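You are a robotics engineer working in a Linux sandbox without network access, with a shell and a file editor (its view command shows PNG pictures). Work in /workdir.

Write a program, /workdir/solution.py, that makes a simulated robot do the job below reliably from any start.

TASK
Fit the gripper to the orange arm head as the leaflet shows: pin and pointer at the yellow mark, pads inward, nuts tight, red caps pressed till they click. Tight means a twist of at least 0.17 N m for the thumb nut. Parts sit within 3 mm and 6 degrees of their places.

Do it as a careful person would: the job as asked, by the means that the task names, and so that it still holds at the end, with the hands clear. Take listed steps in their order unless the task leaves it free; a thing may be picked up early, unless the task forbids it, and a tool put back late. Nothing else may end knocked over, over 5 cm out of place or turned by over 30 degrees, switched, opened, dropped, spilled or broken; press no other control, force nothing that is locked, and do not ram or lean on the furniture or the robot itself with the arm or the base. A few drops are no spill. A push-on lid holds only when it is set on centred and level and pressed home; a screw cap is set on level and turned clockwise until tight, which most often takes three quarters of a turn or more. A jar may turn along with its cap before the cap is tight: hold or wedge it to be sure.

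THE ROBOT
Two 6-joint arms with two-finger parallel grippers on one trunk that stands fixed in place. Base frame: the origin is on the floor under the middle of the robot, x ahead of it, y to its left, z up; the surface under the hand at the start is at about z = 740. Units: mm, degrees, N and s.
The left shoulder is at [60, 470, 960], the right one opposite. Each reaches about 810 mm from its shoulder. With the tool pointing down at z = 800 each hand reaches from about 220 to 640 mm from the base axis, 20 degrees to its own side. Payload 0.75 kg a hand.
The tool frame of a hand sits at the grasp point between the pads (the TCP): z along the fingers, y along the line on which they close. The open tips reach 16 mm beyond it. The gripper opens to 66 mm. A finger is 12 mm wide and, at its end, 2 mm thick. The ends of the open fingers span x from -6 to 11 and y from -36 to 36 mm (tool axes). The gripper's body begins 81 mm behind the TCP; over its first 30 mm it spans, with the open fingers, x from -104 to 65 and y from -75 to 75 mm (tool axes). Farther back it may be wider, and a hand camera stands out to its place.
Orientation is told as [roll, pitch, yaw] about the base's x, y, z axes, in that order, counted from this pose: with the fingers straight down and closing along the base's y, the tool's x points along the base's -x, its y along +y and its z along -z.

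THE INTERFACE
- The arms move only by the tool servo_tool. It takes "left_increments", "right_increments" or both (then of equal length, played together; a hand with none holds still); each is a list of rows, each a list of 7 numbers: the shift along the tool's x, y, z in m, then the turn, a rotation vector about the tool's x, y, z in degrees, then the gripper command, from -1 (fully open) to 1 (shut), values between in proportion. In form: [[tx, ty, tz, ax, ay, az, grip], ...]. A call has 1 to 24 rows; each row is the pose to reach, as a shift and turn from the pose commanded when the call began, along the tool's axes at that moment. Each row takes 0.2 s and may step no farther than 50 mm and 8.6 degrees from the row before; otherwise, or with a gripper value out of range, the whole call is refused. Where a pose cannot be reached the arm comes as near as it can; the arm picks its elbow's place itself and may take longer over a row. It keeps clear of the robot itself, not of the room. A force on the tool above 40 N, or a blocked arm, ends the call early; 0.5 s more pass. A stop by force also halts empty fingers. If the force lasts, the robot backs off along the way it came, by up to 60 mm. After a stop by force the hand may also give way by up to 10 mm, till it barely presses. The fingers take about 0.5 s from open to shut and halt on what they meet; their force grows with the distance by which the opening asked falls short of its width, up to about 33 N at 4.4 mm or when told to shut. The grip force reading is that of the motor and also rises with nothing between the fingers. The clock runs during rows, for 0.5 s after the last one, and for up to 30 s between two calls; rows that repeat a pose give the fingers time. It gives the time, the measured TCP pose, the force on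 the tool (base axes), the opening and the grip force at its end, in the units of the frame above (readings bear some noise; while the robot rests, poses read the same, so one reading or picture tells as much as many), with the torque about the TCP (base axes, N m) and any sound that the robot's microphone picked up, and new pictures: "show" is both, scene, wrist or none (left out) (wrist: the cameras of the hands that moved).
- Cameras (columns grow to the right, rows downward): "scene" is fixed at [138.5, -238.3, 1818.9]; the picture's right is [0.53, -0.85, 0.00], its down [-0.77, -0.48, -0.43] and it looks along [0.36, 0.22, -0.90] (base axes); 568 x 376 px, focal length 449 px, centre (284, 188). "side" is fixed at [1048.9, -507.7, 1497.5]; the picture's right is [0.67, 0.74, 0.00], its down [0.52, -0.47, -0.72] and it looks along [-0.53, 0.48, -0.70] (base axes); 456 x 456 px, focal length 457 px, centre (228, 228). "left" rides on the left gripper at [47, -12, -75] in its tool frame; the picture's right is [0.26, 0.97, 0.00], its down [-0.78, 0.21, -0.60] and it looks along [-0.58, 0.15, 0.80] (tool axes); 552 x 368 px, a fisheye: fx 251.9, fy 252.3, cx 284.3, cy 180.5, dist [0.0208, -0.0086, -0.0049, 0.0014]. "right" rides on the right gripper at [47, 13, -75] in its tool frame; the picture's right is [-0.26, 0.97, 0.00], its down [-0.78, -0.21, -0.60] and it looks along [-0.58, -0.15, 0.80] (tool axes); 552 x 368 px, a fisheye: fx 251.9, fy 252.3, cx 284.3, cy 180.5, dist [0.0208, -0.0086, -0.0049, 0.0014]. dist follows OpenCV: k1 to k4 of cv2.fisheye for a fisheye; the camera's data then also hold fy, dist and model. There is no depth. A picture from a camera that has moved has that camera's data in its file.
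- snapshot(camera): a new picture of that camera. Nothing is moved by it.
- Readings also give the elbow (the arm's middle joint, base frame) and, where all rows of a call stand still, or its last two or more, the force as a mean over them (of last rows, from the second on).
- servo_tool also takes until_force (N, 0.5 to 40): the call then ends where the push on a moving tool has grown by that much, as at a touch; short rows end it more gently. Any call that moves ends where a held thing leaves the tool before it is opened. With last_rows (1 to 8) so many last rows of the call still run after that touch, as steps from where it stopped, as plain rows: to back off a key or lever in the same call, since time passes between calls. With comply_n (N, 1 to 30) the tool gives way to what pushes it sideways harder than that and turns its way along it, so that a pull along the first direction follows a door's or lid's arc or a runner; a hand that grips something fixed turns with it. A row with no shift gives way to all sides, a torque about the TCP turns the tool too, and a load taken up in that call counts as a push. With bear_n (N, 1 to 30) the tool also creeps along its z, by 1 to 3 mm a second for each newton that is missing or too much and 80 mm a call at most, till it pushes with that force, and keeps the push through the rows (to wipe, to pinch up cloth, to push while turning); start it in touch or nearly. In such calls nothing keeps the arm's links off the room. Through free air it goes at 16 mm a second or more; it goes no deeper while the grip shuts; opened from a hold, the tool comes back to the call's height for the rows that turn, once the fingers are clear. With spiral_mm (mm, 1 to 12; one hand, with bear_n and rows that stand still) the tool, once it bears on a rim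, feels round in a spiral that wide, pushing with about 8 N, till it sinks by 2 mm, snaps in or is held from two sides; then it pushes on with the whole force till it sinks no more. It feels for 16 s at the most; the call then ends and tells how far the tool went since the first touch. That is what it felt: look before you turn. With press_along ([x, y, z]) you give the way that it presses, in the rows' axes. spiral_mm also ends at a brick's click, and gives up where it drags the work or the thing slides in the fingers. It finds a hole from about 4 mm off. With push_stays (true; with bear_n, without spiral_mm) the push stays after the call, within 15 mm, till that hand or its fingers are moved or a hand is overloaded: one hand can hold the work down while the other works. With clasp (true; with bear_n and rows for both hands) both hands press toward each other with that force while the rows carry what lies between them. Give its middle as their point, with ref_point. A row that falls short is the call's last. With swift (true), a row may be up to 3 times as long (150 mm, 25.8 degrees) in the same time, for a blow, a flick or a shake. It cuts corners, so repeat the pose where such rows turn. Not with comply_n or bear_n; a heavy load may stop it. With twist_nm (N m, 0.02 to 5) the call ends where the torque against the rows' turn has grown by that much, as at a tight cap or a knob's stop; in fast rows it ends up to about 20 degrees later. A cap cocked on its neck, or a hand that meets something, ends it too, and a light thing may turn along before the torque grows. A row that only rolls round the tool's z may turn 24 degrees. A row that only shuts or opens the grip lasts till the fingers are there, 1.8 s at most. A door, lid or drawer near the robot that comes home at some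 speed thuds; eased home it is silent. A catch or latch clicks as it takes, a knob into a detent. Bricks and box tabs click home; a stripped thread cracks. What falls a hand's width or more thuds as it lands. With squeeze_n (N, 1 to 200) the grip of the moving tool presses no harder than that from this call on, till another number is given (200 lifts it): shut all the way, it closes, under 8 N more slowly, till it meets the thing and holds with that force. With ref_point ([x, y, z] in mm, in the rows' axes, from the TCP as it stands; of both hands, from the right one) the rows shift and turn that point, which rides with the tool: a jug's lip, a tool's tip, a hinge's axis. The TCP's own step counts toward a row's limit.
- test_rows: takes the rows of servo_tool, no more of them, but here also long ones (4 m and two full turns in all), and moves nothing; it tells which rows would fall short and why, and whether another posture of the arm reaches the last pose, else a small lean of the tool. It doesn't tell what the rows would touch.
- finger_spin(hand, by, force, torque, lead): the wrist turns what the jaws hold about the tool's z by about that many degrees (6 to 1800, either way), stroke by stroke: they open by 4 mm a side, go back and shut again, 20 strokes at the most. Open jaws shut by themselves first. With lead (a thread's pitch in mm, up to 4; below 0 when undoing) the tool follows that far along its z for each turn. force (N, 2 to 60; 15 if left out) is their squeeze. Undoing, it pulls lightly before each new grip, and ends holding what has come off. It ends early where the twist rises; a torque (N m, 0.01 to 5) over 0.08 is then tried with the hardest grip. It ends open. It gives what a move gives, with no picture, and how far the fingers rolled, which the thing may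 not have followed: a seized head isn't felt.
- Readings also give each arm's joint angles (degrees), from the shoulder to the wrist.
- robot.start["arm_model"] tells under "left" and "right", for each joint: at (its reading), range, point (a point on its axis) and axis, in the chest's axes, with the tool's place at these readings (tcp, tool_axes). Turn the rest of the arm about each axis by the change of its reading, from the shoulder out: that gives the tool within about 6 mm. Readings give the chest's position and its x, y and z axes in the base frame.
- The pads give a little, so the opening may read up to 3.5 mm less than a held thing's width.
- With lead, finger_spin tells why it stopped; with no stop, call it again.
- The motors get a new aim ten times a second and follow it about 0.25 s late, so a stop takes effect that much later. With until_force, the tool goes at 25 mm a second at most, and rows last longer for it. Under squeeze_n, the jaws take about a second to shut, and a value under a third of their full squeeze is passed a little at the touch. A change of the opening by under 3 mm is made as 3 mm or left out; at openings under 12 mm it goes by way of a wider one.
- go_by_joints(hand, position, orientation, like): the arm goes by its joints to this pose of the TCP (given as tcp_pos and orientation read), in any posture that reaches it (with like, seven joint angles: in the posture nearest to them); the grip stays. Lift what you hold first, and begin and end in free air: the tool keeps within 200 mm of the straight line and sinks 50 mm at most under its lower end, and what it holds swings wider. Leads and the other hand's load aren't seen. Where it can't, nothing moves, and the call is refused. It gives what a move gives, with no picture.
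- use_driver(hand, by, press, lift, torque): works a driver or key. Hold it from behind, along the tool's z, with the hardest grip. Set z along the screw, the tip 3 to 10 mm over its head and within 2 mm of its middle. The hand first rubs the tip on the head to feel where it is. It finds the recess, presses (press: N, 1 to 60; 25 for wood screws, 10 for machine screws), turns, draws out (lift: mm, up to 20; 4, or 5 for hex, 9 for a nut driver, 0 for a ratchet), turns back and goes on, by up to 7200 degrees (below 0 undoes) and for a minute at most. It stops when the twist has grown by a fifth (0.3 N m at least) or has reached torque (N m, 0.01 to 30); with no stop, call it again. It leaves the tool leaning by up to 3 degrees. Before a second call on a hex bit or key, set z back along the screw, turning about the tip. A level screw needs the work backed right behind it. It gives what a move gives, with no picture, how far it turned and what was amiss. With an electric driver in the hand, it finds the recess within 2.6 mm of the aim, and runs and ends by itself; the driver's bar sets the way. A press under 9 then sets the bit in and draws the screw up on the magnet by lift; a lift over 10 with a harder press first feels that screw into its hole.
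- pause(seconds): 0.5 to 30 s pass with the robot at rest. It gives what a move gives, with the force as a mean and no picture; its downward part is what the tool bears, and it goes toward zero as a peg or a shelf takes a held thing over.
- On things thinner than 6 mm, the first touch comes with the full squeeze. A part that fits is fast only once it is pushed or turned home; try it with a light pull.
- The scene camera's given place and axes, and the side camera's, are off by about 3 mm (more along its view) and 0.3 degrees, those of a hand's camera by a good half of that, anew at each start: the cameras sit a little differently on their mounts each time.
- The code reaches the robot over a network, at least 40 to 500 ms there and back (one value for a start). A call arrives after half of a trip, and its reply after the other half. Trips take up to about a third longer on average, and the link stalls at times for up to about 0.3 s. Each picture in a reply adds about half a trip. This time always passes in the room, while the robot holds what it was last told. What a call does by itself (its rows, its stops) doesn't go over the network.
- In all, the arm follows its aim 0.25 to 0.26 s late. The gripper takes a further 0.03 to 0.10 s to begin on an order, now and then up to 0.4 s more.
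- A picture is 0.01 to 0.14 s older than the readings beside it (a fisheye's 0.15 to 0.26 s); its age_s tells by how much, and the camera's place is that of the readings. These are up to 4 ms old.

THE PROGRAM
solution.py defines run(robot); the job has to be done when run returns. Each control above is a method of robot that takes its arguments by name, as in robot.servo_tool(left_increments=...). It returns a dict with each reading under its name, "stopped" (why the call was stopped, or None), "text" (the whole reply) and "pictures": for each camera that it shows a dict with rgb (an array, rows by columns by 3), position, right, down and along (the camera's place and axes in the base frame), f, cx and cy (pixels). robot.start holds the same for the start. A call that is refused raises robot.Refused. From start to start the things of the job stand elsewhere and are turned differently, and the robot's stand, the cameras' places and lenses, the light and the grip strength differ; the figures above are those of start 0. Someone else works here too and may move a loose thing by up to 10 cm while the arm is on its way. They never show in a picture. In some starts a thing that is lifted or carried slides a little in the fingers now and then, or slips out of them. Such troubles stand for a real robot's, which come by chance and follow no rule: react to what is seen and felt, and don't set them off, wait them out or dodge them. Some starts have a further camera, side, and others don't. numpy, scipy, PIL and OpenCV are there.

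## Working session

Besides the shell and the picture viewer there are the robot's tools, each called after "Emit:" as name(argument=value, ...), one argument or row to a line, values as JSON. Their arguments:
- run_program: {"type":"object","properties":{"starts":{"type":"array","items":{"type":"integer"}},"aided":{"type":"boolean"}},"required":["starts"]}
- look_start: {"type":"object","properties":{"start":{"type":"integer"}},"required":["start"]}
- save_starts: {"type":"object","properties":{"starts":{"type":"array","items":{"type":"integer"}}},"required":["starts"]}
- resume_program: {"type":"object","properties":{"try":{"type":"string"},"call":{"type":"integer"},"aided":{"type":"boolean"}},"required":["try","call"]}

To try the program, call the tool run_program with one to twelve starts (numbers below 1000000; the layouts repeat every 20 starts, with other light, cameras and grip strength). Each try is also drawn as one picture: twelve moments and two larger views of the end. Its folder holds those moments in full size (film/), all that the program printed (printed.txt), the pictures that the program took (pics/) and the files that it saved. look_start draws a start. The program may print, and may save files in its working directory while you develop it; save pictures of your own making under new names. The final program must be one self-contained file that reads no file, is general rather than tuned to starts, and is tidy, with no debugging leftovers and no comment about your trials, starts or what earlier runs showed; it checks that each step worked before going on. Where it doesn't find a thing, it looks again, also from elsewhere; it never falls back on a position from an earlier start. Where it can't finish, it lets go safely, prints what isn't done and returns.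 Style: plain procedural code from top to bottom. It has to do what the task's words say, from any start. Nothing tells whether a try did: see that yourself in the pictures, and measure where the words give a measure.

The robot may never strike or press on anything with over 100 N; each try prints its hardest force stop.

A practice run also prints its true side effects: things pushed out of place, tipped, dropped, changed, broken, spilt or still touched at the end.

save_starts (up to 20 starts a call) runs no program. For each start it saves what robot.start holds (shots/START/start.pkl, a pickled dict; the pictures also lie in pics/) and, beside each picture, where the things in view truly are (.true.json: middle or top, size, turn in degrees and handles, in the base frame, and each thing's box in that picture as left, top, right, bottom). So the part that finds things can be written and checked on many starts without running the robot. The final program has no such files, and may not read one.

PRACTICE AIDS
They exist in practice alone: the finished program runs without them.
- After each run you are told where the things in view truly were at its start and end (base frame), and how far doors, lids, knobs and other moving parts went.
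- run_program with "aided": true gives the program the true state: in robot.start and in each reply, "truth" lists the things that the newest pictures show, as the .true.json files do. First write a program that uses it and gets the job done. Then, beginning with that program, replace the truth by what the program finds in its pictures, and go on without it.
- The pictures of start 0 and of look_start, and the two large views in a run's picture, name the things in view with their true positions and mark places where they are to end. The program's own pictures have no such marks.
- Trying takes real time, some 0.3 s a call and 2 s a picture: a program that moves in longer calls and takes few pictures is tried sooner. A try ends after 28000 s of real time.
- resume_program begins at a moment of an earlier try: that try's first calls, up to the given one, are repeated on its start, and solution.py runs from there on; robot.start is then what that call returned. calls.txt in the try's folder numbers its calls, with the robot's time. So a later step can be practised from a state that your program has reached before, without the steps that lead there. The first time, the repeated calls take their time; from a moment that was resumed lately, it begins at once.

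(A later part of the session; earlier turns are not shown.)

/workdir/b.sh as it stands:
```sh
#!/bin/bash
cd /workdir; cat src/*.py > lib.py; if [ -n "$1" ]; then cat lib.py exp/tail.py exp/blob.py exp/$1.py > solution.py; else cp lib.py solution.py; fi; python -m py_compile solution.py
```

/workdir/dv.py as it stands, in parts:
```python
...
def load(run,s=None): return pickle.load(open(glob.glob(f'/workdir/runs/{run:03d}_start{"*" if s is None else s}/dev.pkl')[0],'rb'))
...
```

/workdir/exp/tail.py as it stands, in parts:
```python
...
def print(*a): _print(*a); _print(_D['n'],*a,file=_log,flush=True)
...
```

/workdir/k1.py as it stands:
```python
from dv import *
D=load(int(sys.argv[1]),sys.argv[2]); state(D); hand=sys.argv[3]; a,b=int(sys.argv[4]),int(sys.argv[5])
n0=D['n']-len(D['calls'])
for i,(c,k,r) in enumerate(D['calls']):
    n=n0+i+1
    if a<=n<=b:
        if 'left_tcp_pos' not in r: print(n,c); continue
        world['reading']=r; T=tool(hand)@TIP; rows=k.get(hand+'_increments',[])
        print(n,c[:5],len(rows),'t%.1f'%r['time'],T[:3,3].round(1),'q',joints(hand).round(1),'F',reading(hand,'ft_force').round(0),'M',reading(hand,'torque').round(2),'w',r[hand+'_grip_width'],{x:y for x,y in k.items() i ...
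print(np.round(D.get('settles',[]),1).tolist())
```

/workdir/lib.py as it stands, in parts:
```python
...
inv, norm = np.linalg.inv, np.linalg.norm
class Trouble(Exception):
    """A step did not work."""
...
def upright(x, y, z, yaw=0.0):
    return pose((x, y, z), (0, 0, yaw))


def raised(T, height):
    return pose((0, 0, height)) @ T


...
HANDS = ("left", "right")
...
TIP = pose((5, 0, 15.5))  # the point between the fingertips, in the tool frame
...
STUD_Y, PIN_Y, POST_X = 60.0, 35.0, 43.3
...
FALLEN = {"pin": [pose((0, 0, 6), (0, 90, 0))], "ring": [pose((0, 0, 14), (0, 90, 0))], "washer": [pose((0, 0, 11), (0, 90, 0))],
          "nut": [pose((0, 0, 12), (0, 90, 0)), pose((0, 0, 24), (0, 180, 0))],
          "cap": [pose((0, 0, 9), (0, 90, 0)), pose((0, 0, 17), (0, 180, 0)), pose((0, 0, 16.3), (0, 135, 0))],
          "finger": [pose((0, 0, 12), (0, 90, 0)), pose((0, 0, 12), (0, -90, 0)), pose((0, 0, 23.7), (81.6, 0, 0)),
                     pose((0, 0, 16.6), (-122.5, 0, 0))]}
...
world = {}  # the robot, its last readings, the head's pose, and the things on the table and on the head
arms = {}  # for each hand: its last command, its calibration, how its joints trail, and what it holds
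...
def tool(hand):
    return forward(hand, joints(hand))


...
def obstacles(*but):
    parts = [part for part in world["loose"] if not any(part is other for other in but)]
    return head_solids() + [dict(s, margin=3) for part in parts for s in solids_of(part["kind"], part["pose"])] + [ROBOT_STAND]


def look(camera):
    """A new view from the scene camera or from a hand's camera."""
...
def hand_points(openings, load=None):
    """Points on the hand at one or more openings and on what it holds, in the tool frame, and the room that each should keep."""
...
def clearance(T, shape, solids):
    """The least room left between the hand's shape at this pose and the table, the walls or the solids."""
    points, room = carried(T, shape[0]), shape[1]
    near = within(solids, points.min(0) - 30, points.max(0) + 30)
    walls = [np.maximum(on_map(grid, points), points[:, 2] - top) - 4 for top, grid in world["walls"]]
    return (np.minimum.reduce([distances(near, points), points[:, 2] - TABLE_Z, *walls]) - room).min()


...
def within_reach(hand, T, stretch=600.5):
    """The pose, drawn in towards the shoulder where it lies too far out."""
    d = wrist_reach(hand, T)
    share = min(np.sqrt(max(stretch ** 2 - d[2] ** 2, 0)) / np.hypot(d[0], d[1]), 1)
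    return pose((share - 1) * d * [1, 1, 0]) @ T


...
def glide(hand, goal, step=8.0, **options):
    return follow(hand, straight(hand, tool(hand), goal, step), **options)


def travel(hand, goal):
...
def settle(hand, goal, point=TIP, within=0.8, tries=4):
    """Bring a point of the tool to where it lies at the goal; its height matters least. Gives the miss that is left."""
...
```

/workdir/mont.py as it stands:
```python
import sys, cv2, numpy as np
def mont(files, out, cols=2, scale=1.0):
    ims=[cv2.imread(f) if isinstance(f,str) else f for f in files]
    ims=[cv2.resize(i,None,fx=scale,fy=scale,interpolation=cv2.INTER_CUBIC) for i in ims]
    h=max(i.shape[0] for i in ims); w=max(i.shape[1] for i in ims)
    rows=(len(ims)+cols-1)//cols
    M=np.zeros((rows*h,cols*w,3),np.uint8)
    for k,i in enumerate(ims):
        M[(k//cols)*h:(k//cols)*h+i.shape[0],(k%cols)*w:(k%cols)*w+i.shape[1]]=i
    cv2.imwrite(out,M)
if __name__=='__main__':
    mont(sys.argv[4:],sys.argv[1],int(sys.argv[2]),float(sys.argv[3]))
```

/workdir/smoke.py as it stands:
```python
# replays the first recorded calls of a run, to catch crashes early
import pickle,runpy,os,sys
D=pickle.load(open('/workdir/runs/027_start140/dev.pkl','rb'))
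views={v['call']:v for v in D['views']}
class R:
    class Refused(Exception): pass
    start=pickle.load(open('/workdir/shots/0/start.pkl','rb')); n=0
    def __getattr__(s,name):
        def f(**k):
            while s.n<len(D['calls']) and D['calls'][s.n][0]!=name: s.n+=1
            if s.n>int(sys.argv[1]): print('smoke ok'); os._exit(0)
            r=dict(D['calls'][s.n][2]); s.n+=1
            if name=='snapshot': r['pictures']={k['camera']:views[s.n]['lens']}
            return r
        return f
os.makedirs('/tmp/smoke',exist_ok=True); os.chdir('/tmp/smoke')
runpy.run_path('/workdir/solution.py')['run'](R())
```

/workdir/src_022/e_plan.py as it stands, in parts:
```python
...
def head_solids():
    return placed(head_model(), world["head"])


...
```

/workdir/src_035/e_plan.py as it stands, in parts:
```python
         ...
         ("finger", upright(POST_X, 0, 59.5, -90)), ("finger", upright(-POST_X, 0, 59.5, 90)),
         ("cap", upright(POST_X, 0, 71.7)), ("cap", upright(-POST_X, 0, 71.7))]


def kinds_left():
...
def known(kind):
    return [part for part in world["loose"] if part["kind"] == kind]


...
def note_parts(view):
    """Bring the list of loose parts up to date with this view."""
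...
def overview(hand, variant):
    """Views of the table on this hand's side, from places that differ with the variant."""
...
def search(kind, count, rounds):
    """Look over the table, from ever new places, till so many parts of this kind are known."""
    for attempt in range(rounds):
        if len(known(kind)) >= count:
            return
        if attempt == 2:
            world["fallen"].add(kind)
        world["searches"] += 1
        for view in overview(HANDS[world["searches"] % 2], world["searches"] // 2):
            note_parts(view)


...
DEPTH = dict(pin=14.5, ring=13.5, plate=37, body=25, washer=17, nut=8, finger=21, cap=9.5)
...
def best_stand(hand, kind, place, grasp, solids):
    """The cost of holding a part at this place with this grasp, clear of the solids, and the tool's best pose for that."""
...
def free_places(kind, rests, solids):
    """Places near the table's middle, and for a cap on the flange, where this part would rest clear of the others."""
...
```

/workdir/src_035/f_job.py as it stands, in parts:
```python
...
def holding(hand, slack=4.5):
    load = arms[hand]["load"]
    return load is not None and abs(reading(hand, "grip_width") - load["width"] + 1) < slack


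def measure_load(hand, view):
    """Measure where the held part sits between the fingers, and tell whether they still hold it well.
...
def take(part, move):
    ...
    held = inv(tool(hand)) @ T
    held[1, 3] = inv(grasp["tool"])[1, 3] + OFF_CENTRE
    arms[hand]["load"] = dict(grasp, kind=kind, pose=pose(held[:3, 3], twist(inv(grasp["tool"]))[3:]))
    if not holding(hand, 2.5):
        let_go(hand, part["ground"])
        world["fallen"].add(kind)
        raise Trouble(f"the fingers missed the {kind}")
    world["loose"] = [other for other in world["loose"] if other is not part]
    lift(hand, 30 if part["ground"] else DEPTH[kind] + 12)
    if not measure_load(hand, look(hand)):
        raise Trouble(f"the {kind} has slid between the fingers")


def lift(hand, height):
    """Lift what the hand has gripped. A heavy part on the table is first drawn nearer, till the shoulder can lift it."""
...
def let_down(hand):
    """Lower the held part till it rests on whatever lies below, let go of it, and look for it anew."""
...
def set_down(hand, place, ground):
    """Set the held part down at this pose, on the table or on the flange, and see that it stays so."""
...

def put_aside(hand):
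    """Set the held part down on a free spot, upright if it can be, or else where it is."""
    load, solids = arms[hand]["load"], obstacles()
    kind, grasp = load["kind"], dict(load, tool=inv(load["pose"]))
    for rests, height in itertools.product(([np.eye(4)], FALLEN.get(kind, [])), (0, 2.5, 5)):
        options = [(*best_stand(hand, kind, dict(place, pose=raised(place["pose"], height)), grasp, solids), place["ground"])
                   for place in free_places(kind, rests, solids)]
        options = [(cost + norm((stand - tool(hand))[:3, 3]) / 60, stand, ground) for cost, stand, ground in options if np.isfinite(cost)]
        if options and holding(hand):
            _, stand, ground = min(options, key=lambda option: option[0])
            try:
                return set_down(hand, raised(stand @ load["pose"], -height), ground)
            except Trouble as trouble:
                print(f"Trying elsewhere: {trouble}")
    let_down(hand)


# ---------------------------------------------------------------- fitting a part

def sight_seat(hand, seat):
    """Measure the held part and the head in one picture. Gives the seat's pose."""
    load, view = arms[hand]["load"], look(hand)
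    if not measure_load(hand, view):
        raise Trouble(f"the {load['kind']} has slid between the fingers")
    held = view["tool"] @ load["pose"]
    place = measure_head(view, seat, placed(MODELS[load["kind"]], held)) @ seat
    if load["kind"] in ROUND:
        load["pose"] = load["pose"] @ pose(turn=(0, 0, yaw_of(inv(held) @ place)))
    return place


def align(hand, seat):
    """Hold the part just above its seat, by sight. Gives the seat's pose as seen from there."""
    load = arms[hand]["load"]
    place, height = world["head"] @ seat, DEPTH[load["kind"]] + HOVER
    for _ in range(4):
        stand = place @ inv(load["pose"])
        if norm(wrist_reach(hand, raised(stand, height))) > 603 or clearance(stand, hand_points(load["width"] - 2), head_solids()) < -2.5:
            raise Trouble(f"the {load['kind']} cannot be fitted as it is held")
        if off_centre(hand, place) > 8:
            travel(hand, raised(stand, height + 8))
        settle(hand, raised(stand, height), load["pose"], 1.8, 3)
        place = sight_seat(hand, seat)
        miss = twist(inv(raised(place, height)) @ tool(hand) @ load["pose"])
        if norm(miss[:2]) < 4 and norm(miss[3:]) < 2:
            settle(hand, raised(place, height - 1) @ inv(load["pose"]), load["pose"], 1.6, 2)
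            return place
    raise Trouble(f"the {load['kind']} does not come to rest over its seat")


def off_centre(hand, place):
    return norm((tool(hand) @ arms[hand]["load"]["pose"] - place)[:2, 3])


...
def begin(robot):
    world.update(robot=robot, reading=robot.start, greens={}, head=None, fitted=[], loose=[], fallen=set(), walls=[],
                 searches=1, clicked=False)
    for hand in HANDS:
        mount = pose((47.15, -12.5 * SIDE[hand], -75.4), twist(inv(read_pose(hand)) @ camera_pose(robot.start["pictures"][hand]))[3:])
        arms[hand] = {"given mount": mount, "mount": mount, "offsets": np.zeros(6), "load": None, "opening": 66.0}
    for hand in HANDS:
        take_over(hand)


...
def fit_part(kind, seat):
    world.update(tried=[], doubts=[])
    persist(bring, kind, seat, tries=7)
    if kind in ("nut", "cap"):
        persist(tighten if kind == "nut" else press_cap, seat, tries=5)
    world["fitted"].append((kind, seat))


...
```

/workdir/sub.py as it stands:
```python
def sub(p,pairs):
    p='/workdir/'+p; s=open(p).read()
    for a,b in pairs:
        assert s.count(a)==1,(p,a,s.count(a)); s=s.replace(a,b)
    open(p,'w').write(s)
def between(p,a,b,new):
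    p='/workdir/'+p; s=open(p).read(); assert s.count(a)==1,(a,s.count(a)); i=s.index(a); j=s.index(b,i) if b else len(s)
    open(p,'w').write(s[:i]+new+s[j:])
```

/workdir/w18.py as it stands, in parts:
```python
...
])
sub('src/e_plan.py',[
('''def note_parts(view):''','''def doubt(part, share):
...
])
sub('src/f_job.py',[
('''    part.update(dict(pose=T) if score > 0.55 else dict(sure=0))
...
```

View /workdir/view/a.png

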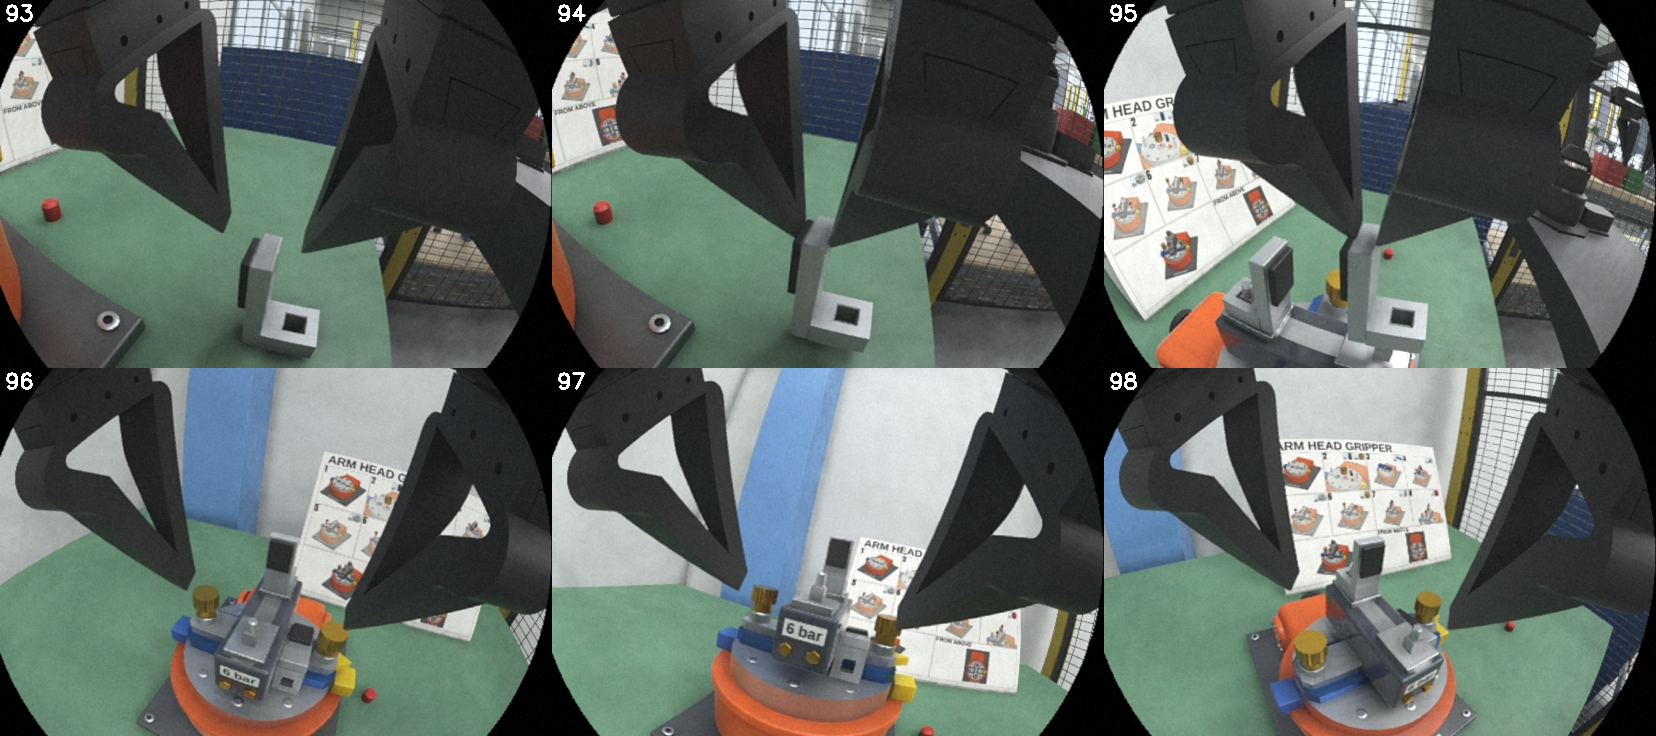

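```bash
cd /workdir && for s in 238 253 258; do echo == $s; grep -n -B14 -A8 -E "come to rest|cannot be fitted" runs/035_start$s/log.txt | grep -v measure_head | cut -c1-200; done; export OMP_NUM_THREADS=1; echo; echo slides after lift; grep -h -A3 " part v" runs/03[0-5]_start*/log.txt | grep " load v" | awk '{s=$0; gsub(/.*\) \[/,"",s); gsub(/\].*/,"",s); n=split(s,a," "); d=sqrt(a[1]^2+a[3]^2); if (d>4) print $0}' | cut -c1-140
```

```text
== 238
314- 731 locate v85 0.91 [ 1.  -0.6 -0. ] e [0.91] c [0.97] 
315- 731 choose ==== cap <487.5 -124.7 839.9 y74.8 t0.0> right lean72 cost22.9  t1247
317- 735 locate v86 0.90 [0.5 0.1 0. ] e [0.9] c [0.95] 
318- 742 load v87 f1.00 (tight 0.78 wide 0.87) [-1.5  0.6 -0.4  0.  -0.   0. ] w16.9 t0.1 
319- 745 load v88 f1.00 (tight 0.85 wide 0.89) [ 0.1  0.1 -0.4  0.  -0.  -0. ] w16.9 t2.4 
321- 746 load v89 f1.00 (tight 0.84 wide 0.91) [ 0.1  0.  -0.2  0.  -0.  -0. ] w16.9 t2.5 
323- 747 load v90 f1.00 (tight 0.84 wide 0.89) [ 0.1 -0.  -0.1  0.  -0.  -0. ] w16.9 t2.5 
325- 748 load v91 f1.00 (tight 0.83 wide 0.91) [ 0.1  0.  -0.1  0.  -0.  -0. ] w16.9 t2.5 
327:748 Trying again: the cap does not come to rest over its seat
328- 752 load v92 f1.00 (tight 0.65 wide 1.00) [-2.7 -0.5  3.6 -0.2 -3.2  0.4] w16.9 t4.4 
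329- 753 lower 6.0 () -> 2.2 xy[ 5.8 -3.9]
330- 754 lower -2.0 (1.5,) -> 2.1 xy[ 5.7 -3.2]
332- 757 locate v93 0.92 [-0.4 -2.7  0. ] e [0.92] c [0.96] 
333- 757 choose ==== cap <495.2 -32.1 840.0 y-10.2 t0.0> right lean84 cost21.4  t1311
335- 761 locate v94 0.85 [ 1.  -0.4 -0.1] e [0.85] c [0.91] 
== 253
345- 773 locate v104 0.78 [ 0.5 -0.5 -0. ] e [0.78] c [0.97] 
346- 773 choose ==== cap <487.7 -74.9 839.9 y74.4 t0.0> right lean72 cost25.3  t1576
348- 778 locate v105 0.77 [ 0.8 -0.1 -0.1] e [0.77] c [0.96] 
349- 785 load v106 f1.00 (tight 0.87 wide 0.88) [-0.2  0.1 -0.2  0.  -0.  -0. ] w16.8 t0.7 
350- 788 load v107 f1.00 (tight 0.94 wide 0.97) [-0.2  0.6  0.   0.  -0.1  0. ] w16.8 t2.2 
352- 789 load v108 f1.00 (tight 0.94 wide 0.98) [-0.  -0.   0.  -0.  -0.1  0. ] w16.8 t2.3 
354- 790 load v109 f1.00 (tight 0.95 wide 0.98) [-0.   0.  -0.   0.  -0.1 -0. ] w16.8 t2.4 
356- 791 load v110 f1.00 (tight 0.95 wide 0.98) [ 0.   0.  -0.  -0.  -0.1  0. ] w16.8 t2.5 
358:791 Trying again: the cap does not come to rest over its seat
359- 795 load v111 f1.00 (tight 0.70 wide 1.00) [ 0.1  0.4  0.4  0.  -0.  -0. ] w16.8 t2.1 
360- 798 lower 6.0 () -> 7.7 xy[0.4 0.4]
361- 799 lower -2.0 (1.5,) -> 0.1 xy[0.4 1.8]
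363- 802 locate v112 0.73 [-0.4  1.1 -0.1] e [0.73] c [0.98] 
364- 802 choose ==== cap <496.9 21.9 839.8 y-10.6 t0.0> right lean78 cost24.0  t1650
366- 805 locate v113 0.79 [-1.   1.3  0.1] e [0.79] c [0.97] 
== 258
8- 35 sight_head right True f0.92<535.9 -82.1 839.6 y-0.4 t0.0>
9- 39 sight_head right True f0.92<535.9 -82.3 839.5 y-0.4 t0.0>
10- 42 sight_head right True f0.89<535.9 -82.6 839.5 y-0.3 t0.0>
11- 45 sight_head right True f0.92<536.2 -82.6 839.4 y-0.3 t0.0>
12- 54 note_parts v6 pl0.75(451,246) bo0.61(642,134) pi0.56(365,90) ri0.44(396,-35)
13- 54 note_parts v7 pl0.81(451,246) ri0.78(396,-35) pi0.74(364,91)
14- 54 note_parts v8 
15- 54 note_parts v14 nu0.76(467,-203) fi0.75(381,-254) wa0.75(418,-312) nu0.75(611,-361) wa0.72(587,-289) ca0.64(528,-327) ca0.61(548,-476)
16- 54 note_parts v15 fi0.81(381,-254) ri0.80(394,-39) nu0.77(467,-203) wa0.77(587,-288) wa0.77(418,-312) nu0.76(611,-360) ca0.66(528,-327) fi0.63(673,-391)
17- 54 note_parts v16 wa0.79(587,-288) nu0.79(611,-360) ca0.69(528,-326) ca0.66(549,-475) fi0.65(673,-391)
18- 57 note_parts v17 ri0.85(393,-38) pi0.83(361,88) pl0.79(449,243)
19- 57 choose ==== pin <361.6 88.2 739.9 y0.0 t0.0> right lean18 cost5.3  t130
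20- 61 part v18 0.91 [ 0.1  0.1 -0.2  0.   0.   0. ] 
21- 72 load v19 f1.00 (tight 0.93 wide 0.95) [ 1.1  0.4 -0.1 -0.   0.   0. ] w10.5 t0.5 
22:72 Trying again: the pin cannot be fitted as it is held
23- 74 load v20 f1.00 (tight 0.95 wide 0.96) [ 0.2  0.1 -0.4 -0.   0.   0. ] w10.5 t0.7 
24- 76 lower 6.0 () -> 4.8 xy[-0.3 -0.8]
25- 77 lower -2.0 (1.5,) -> -1.2 xy[1.5 0.3]
26- 80 part v21 0.90 [ 0.4  1.4 -0.1 -0.   0.   0. ] 
27- 83 note_parts v22 ri0.83(393,-38) pl0.79(449,243) pi0.60(360,66)
28- 83 choose ==== pin <360.4 66.4 739.9 y60.0 t0.0> right lean30 cost6.1  t172
29- 87 part v23 0.92 [-0.2  0.1 -0.2 -0.   0.   0. ] 
30- 96 load v24 f1.00 (tight 0.95 wide 0.95) [-0.2  0.4 -0.2  0.   0.  -0. ] w10.5 t0.1 

slides after lift
 588 load v79 f0.00 (tight 0.21 wide 0.60) [ 9.9  2.   9.9  2.  12.4  0.1] w7.8 t12.2 
 593 load v80 f0.00 (tight 0.55 wide 0.91) [  7.7   0.1   1.3   0.4 -11.5  -2.5] w7.8 t11.8 
 132 load v31 f0.00 (tight 0.40 wide 0.93) [ 2.8  0.1  5.8  0.   0.  -0.1] w49.3 t0.2 
 143 load v35 f1.00 (tight 0.91 wide 0.93) [ 0.7 -0.1  4.   0.  -0.4  0. ] w49.4 t0.3 
 152 load v35 f1.00 (tight 0.29 wide 0.72) [ 1.7  0.2  5.9  0.1 -0.4  0. ] w41.7 t1.5 
 582 load v78 f1.00 (tight 0.38 wide 0.83) [ 7.6  0.9 11.4 -0.1  0.4 -0.6] w11.7 t0.6 
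 407 load v66 f1.00 (tight 0.24 wide 0.91) [ 3.2  0.1  2.9 -0.1  0.5  0.1] w22.8 t0.8 
 585 load v83 f1.00 (tight 0.90 wide 0.91) [ 1.6  0.1  4.  -0.2 -0.1  0.1] w11.9 t0.2 
 142 load v34 f1.00 (tight 0.33 wide 0.90) [ 2.8  0.   6.3  0.2 -0.1  0. ] w49.4 t0.2 
 618 load v84 f1.00 (tight 0.42 wide 0.70) [ 0.1  0.6 12.9 -0.9  0.4  0.8] w12.1 t1.3 
 679 load v95 f1.00 (tight 0.37 wide 0.88) [ 3.4  0.4 13.1 -1.7 -1.9  0.3] w12.1 t2.2 
 162 load v38 f1.00 (tight 0.30 wide 0.76) [ 2.2 -0.   5.9  0.1 -0.3 -0. ] w41.6 t0.1 
 602 load v85 f1.00 (tight 0.40 wide 0.79) [ 4.3  0.1  3.5 -0.3  0.   0.4] w12.0 t0.7 
 179 load v39 f1.00 (tight 0.34 wide 0.67) [-4.3  0.1  4.6 -0.2 -1.9  0. ] w41.8 t1.9 
 676 load v74 f1.00 (tight 0.48 wide 0.86) [ 4.1 -0.1  4.6  0.3  1.1  0.2] w11.9 t1.2 
 657 load v94 f1.00 (tight 0.42 wide 0.87) [ 6.8  1.  11.6 -0.2  2.6  0.9] w12.0 t2.3 
 130 load v30 f1.00 (tight 0.33 wide 0.89) [ 1.8  0.   5.1  0.2 -0.5 -0.1] w49.5 t0.5 
```

```bash
cd /workdir && export OMP_NUM_THREADS=1; python k1.py 35 238 right 740 768 | head -30 | cut -c1-190;  python k1.py 35 253 right 784 796 | head -14 | cut -c1-190; cat > z20.py <<'EOF'
from dv import *
ims=[]
for s,vs in ((238,(87,88,92)),(253,(106,107,111))):
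  D=load(35,s)
  for i in vs:
    v=D['views'][i]; im=v['lens']['rgb'][::-1,::-1,::-1].copy(); cv2.putText(im,'%d %d'%(s,i),(5,20),0,.7,(255,255,255),2); ims.append(im)
mont(ims,'view/a.png',3)
EOF
python z20.py
```

```text
740 servo 4 t1270.3 [ 489.8 -119.3  848.7] q [  24.1   35.9  110.   119.5   50.8 -149. ] F [-4. -2.  2.] M [-0.01 -0.03  0.01] w 16.9 {}  
741 servo 6 t1272.1 [ 489.7 -119.4  878.2] q [  24.1   31.3  110.4  116.2   48.9 -144.2] F [ 4.  2. -4.] M [ 0.04 -0.06  0.02] w 16.9 {}  
742 snapshot
743 servo 22 t1279.4 [577.9 -77.2 958.8] q [ 19.1  58.2  39.8  74.4  78.5 -95.7] F [-12.  -5.   6.] M [-0.09  0.15 -0.05] w 16.9 {}  
744 servo 2 t1280.4 [578.4 -76.9 958.7] q [ 19.   58.6  39.7  75.3  78.6 -96.7] F [-10.  -7.  18.] M [-0.22  0.23 -0.08] w 16.9 {}  
745 snapshot
746 snapshot
747 snapshot
748 snapshot
749 servo 24 t1295.6 [ 470.6 -118.9  961. ] q [ 39.9  50.6  25.8   1.5 107.9   3. ] F [-1. -2. -0.] M [ 0.04 -0.02  0.09] w 16.9 {}  
750 servo 24 t1301.0 [509.5 -62.6 965.3] q [ 60.1  44.2  58.6 -65.   75.1  82.4] F [2. 2. 1.] M [-0.07  0.08 -0.04] w 16.9 {}  
751 servo 8 t1303.1 [501.  -36.3 848.9] q [ 63.   55.2  67.8 -82.8  67.6 116. ] F [-5. -7. 13.] M [-0.04  0.04  0.09] w 16.9 {}  
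752 snapshot
753 servo 7 t1305.7 [502.  -34.1 849. ] q [ 62.6  54.3  67.8 -80.9  65.7 116. ] F [4. 6. 1.] M [ 0.04 -0.09 -0.04] w 16.9 {}  
754 servo 6 t1307.5 [502.3 -33.5 849. ] q [ 62.3  53.4  68.1 -79.   64.2 116. ] F [4. 5. 5.] M [-0.08 -0.09 -0.08] w 16.9 {}  
755 servo 3 t1308.8 [501.3 -33.6 845. ] q [ 62.2  53.4  68.4 -78.6  63.6 116.1] F [2. 4. 3.] M [-0.04 -0.05  0.08] w 28.6 {}  
756 servo 8 t1311.0 [463.1 -28.6 858.2] q [ 66.   49.3  73.3 -76.3  66.1 117.1] F [ 3.  6. -4.] M [0.07 0.03 0.05] w 28.8 {}  
757 snapshot
758 servo 1 t1319.6 [462.5 -29.  859.9] q [ 66.1  49.1  73.4 -76.2  66.3 117.1] F [ 2.  5. -3.] M [ 0.03 -0.02 -0.08] w 31.9 {}  
759 servo 6 t1321.4 [470.8 -24.3 858.8] q [ 67.9  65.2  53.4 -85.3  85.4 118.2] F [-3. -8.  3.] M [-0.02  0.11  0.04] w 31.9 {}  
760 servo 2 t1322.5 [474.2 -23.6 860.4] q [ 67.7  65.9  51.8 -85.4  85.6 117.5] F [-3. -4.  2.] M [ 0.04  0.09 -0.01] w 31.9 {}  
761 snapshot
762 servo 2 t1323.7 [478.2 -27.3 858.8] q [ 67.1  65.9  52.1 -85.3  85.3 117.8] F [ 3.  9. -4.] M [-0.06  0.07 -0.08] w 31.9 {}  
763 servo 2 t1324.7 [476.6 -25.1 859.3] q [ 67.4  65.5  52.7 -85.3  84.8 118. ] F [ 4. 10. -4.] M [-0.09  0.04 -0.08] w 31.9 {}  
764 servo 2 t1325.6 [479.3 -27.  860.2] q [ 67.   65.4  52.7 -85.4  84.8 118.5] F [-3. -7.  2.] M [ 0.03 -0.05  0.02] w 31.9 {}  
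765 servo 1 t1326.4 [479.4 -26.9 860.5] q [ 67.   65.5  52.6 -85.5  84.8 118.5] F [-1. -3.  2.] M [ 0.02  0.03 -0.06] w 28.8 {}  
766 servo 7 t1328.3 [500.7 -34.8 851.2] q [ 64.7  67.2  50.9 -86.5  82.9 118.3] F [-4. -8.  3.] M [ 0.03  0.   -0.11] w 28.8 {}  
767 servo 4 t1329.9 [501.1 -34.5 851. ] q [ 64.7  67.3  50.8 -86.6  82.8 118.3] F [-4. -8.  4.] M [ 0.04  0.02 -0.08] w 16.7 {}  
768 servo 6 t1331.7 [501.1 -34.7 880. ] q [ 64.7  63.6  52.5 -86.4  83.1 116.2] F [ 4.  7. -3.] M [ 0.03 -0.04  0.07] w 16.7 {}  
[[2.0, 0.9], [1.0, 0.7], [1.0, 0.9], [3.0, 2.5], [2.0, 3.5], [0.0, 0.2], [2.0, 0.8], [0.0, 1.1], [1.0, 0.9], [0.0, 0.8], [1.0, 1.5], [1.0, 1.0], [1.0, 0.8], [2.0, 1.1], [1.0, 1.4], [3.0, 0.4
784 servo 6 t1606.9 [490.3 -68.4 878.6] q [  28.9   35.4  101.5  112.2   46.6 -138.9] F [ 3.  1. -4.] M [ 0.04 -0.08  0.05] w 16.8 {}  
785 snapshot
786 servo 20 t1614.1 [577.9 -25.2 958.4] q [ 24.3  58.7  38.7  74.5  68.6 -91.7] F [-11.  -6.   5.] M [-0.03  0.16 -0.05] w 16.8 {}  
787 servo 2 t1615.3 [578.5 -25.4 957.9] q [ 24.2  59.   39.   75.9  68.7 -93.1] F [ 2. -0. 15.] M [0.02 0.34 0.13] w 16.8 {}  
788 snapshot
789 snapshot
790 snapshot
791 snapshot
792 servo 24 t1630.8 [468.1 -69.  960.7] q [46.7 49.3 28.4 -6.1 97.6  9.5] F [8. 9. 2.] M [-0.07  0.03  0.04] w 16.8 {}  
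793 servo 24 t1636.5 [501.4  11.6 864.7] q [ 65.   63.8  45.  -74.5  72.3 100.2] F [1. 0. 1.] M [-0.07  0.05 -0.06] w 16.8 {}  
794 servo 1 t1637.5 [502.6  13.6 849.7] q [ 65.   65.8  45.1 -76.8  71.5 104.3] F [-4. -8.  7.] M [-0.02 -0.01 -0.09] w 16.8 {}  
795 snapshot
796 servo 2 t1639.9 [500.4  18.  852. ] q [ 65.4  65.8  44.5 -76.6  71.4 105.1] F [-0.  1. -3.] M [-0.06 -0.08  0.04] w 16.8 {}  
[[0.0, 2.0], [1.0, 0.4], [0.0, 0.9], [1.0, 1.5], [0.0, 1.4], [1.0, 1.4], [1.0, 1.0], [1.0, 1.0], [1.0, 0.8], [0.0, 1.1], [1.0, 0.7], [0.0, 0.9], [1.0, 0.9], [3.0, 0.9], [1.0, 0.7], [0.0, 0.9
```

View /workdir/view/a.png

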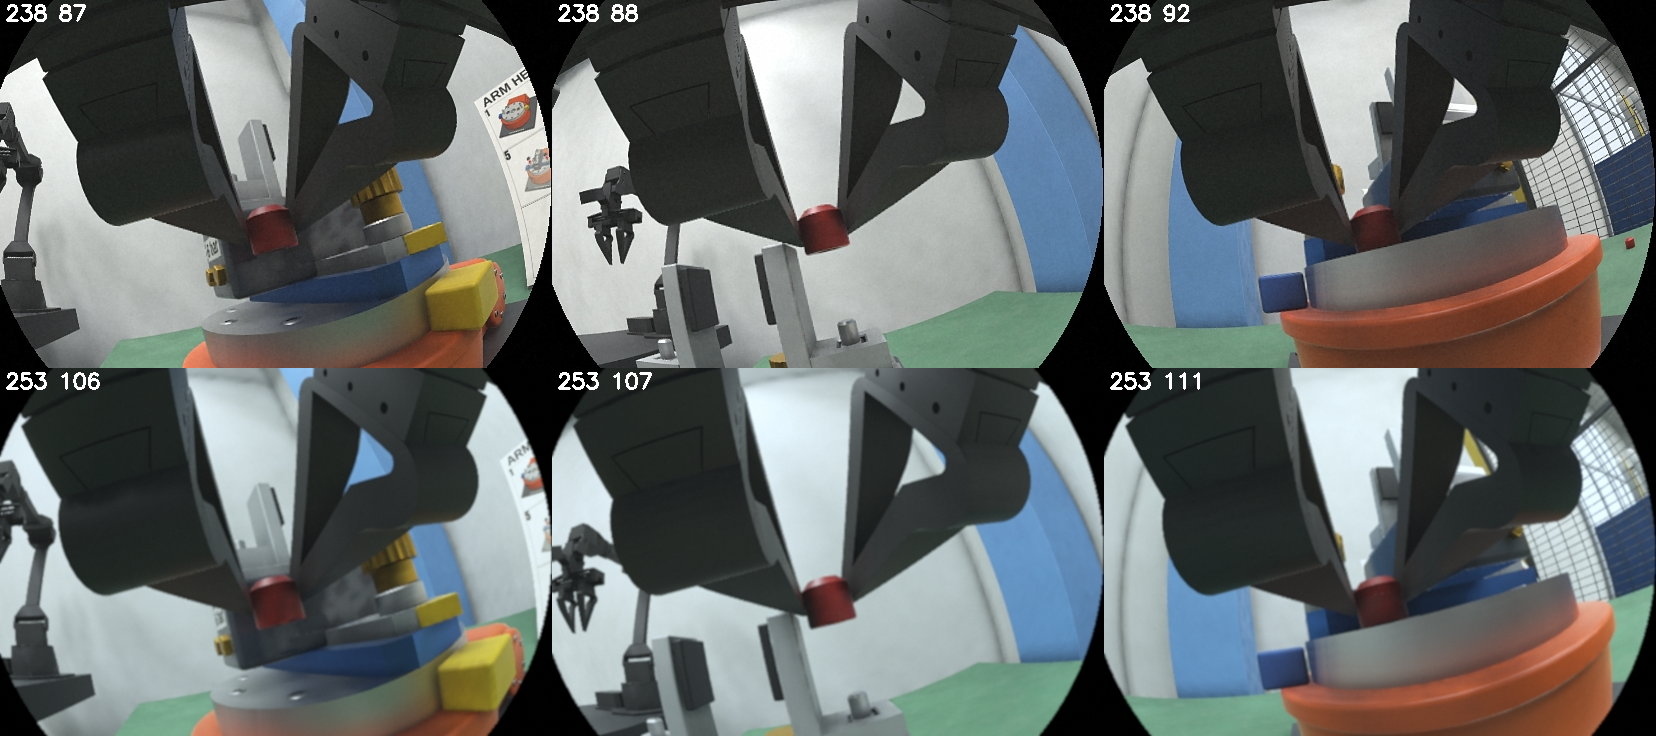

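```bash
cd /workdir && grep -c "come to rest" runs/03[0-5]_start*/log.txt | grep -v ":0"; cat > /tmp/ed3.py <<'EOF'
from sub import *
p='src/f_job.py'
sub(p,[('''    lift(hand, 30 if part["ground"] else DEPTH[kind] + 12)
    if not measure_load(hand, look(hand)):
        raise Trouble(f"the {kind} has slid between the fingers")
''','''    lift(hand, 30 if part["ground"] else DEPTH[kind] + 12)
    gripped = inv(arms[hand]["load"]["pose"]) @ TIP
    if not measure_load(hand, look(hand)) or norm((arms[hand]["load"]["pose"] @ gripped - TIP)[:3, 3]) > 5:
        raise Trouble(f"the {kind} has slid between the fingers")
'''),
('''        if off_centre(hand, place) > 8:
            travel(hand, raised(stand, height + 8))
''','''        if off_centre(hand, place) > 8:
            approach(hand, raised(stand, height))
'''),
('''            return place
    raise Trouble(f"the {load['kind']} does not come to rest over its seat")
''','''            return place
    glide(hand, raised(tool(hand), 30), 6)
    raise Trouble(f"the {load['kind']} does not come to rest over its seat")
'''),
('''def align(hand, seat):
''','''def approach(hand, goal):
    """Carry the held part to just above this pose of the tool. Where room is short there, come straight down."""
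    load, solids = arms[hand]["load"], head_solids()
    shape = hand_points(load["width"], load)
    height = next((z for z in range(8, 49, 8) if clearance(raised(goal, z), shape, solids) > 7), 8)
    travel(hand, raised(goal, height))
    if height > 8:
        settle(hand, within_reach(hand, raised(goal, height)), load["pose"], 1.5, 2)
        glide(hand, goal, 4)


def align(hand, seat):
'''),
('''    world.update(tried=[], doubts=[])
''','''    world.update(tried=[], doubts=[], searches=0)
'''),
('''    world.update(robot=robot, reading=robot.start, greens={}, head=None, fitted=[], loose=[], fallen=set(), walls=[],
                 searches=1, clicked=False)
''','''    world.update(robot=robot, reading=robot.start, greens={}, head=None, fitted=[], loose=[], fallen=set(), walls=[])
'''),
('''    world.update(tried=[], doubts=[], searches=0)
''','''    world.update(tried=[], doubts=[], searches=0, clicked=False)
'''),
])
between(p,'def put_aside(hand):','# ---------------------------------------------------------------- fitting a part','''def free_stand(hand, grasp, rests, height):
    """The handiest tool pose that has the held part at this height over a free spot, and the ground there (None: no spot)."""
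    kind, solids = arms[hand]["load"]["kind"], obstacles()
    options = [(*best_stand(hand, kind, dict(place, pose=raised(place["pose"], height)), grasp, solids), place["ground"])
               for place in free_places(kind, rests, solids)]
    options = [(cost + norm((stand - tool(hand))[:3, 3]) / 60, stand, ground) for cost, stand, ground in options if np.isfinite(cost)]
    return min(options, key=lambda option: option[0], default=(0, None, None))[1:]


def put_aside(hand):
    """Set the held part down on a free spot: upright if it can be, or else lying, or else just as it hangs."""
    load = arms[hand]["load"]
    ways = [[np.eye(4)]] + [[rest] for rest in FALLEN.get(load["kind"], [])]
    for rests, height in itertools.product(ways, (0, 2.5, 5)):
        stand, ground = free_stand(hand, dict(load, tool=inv(load["pose"])), rests, height)
        if ground and holding(hand):
            try:
                return set_down(hand, raised(stand @ load["pose"], -height), ground)
            except Trouble as trouble:
                print(f"Trying elsewhere: {trouble}")
    stand, ground = free_stand(hand, load, [np.eye(4)], 40)
    if ground and holding(hand):
        travel(hand, stand)
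    let_down(hand)


''')
sub(p,[('''    ways = [[np.eye(4)]] + [[rest] for rest in FALLEN.get(load["kind"], [])]
    for rests, height in itertools.product(ways, (0, 2.5, 5)):
''','''    for rests, height in itertools.product(([np.eye(4)], FALLEN.get(load["kind"], [np.eye(4)])), (0, 2.5, 5)):
''')])
sub('src/e_plan.py',[('''        if len(known(kind)) >= count:
            return
        if attempt == 2:
            world["fallen"].add(kind)
        world["searches"] += 1
        for view in overview(HANDS[world["searches"] % 2], world["searches"] // 2):
            note_parts(view)
''','''        if len(known(kind)) >= count or world["searches"] == MOST_SEARCHES:
            return
        if attempt == 2:
            world["fallen"].add(kind)
        for view in overview(HANDS[world["searches"] % 2], 1 + world["searches"] // 2):
            note_parts(view)
        world["searches"] += 1
'''),
('''         ("cap", upright(POST_X, 0, 71.7)), ("cap", upright(-POST_X, 0, 71.7))]
''','''         ("cap", upright(POST_X, 0, 71.7)), ("cap", upright(-POST_X, 0, 71.7))]
MOST_SEARCHES = 16  # for one step
''')])
EOF
python /tmp/ed3.py; ./b.sh full; cat mk2.py; cat exp/t14.py; cat exp/full.py; grep -n '"clicked"\]' src/*.py
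```

```text
runs/035_start238/log.txt:1
runs/035_start253/log.txt:1
import sys,pickle,zlib,base64,glob
D=pickle.load(open(glob.glob(f'/workdir/runs/{int(sys.argv[1]):03d}_start{sys.argv[2]}/dev.pkl')[0],'rb'))
v=D['views'][int(sys.argv[3])]; w,a=pickle.loads(zlib.decompress(D['states'][0][1])); w2,a=pickle.loads(v['state']); w.update(w2); w.setdefault('fallen',set())
for p in w['loose']: p.setdefault('ground','table')
print('call',v['call'])
open('/workdir/exp/blob.py','w').write('_BLOB=%r; _N0=%d\n'%(base64.b64encode(zlib.compress(pickle.dumps((w,a)))).decode(),v['call']))
def _exp(robot):
    _restore(robot,_BLOB)
    for kind,seat in STEPS[len(world['fitted']):6]: fit_part(kind,seat)
    for hand in HANDS: withdraw(hand)
def run(robot): _guard(_exp,robot)
src/d_motion.py:12:        world["clicked"] = sound != "pop"
src/f_job.py:337:    kind, world["clicked"] = arms[hand]["load"]["kind"], False
src/f_job.py:425:    if world["clicked"]:
src/f_job.py:443:            if not world["clicked"]:
src/f_job.py:448:    if score < 0.55 and not world["clicked"]:
src/f_job.py:451:    if not world["clicked"] or score < 0.55 or (cap - seat)[2, 3] > 3:
```

```bash
cd /workdir && export OMP_NUM_THREADS=1 && ./b.sh full && timeout 500 python -u smoke.py 30 2>&1 | tail -8; wc -l src/*.py
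```

```text
smoke ok
  127 src/a_geometry.py
  231 src/b_shapes.py
  330 src/c_vision.py
  393 src/d_motion.py
  222 src/e_plan.py
  568 src/f_job.py
 1871 total
```

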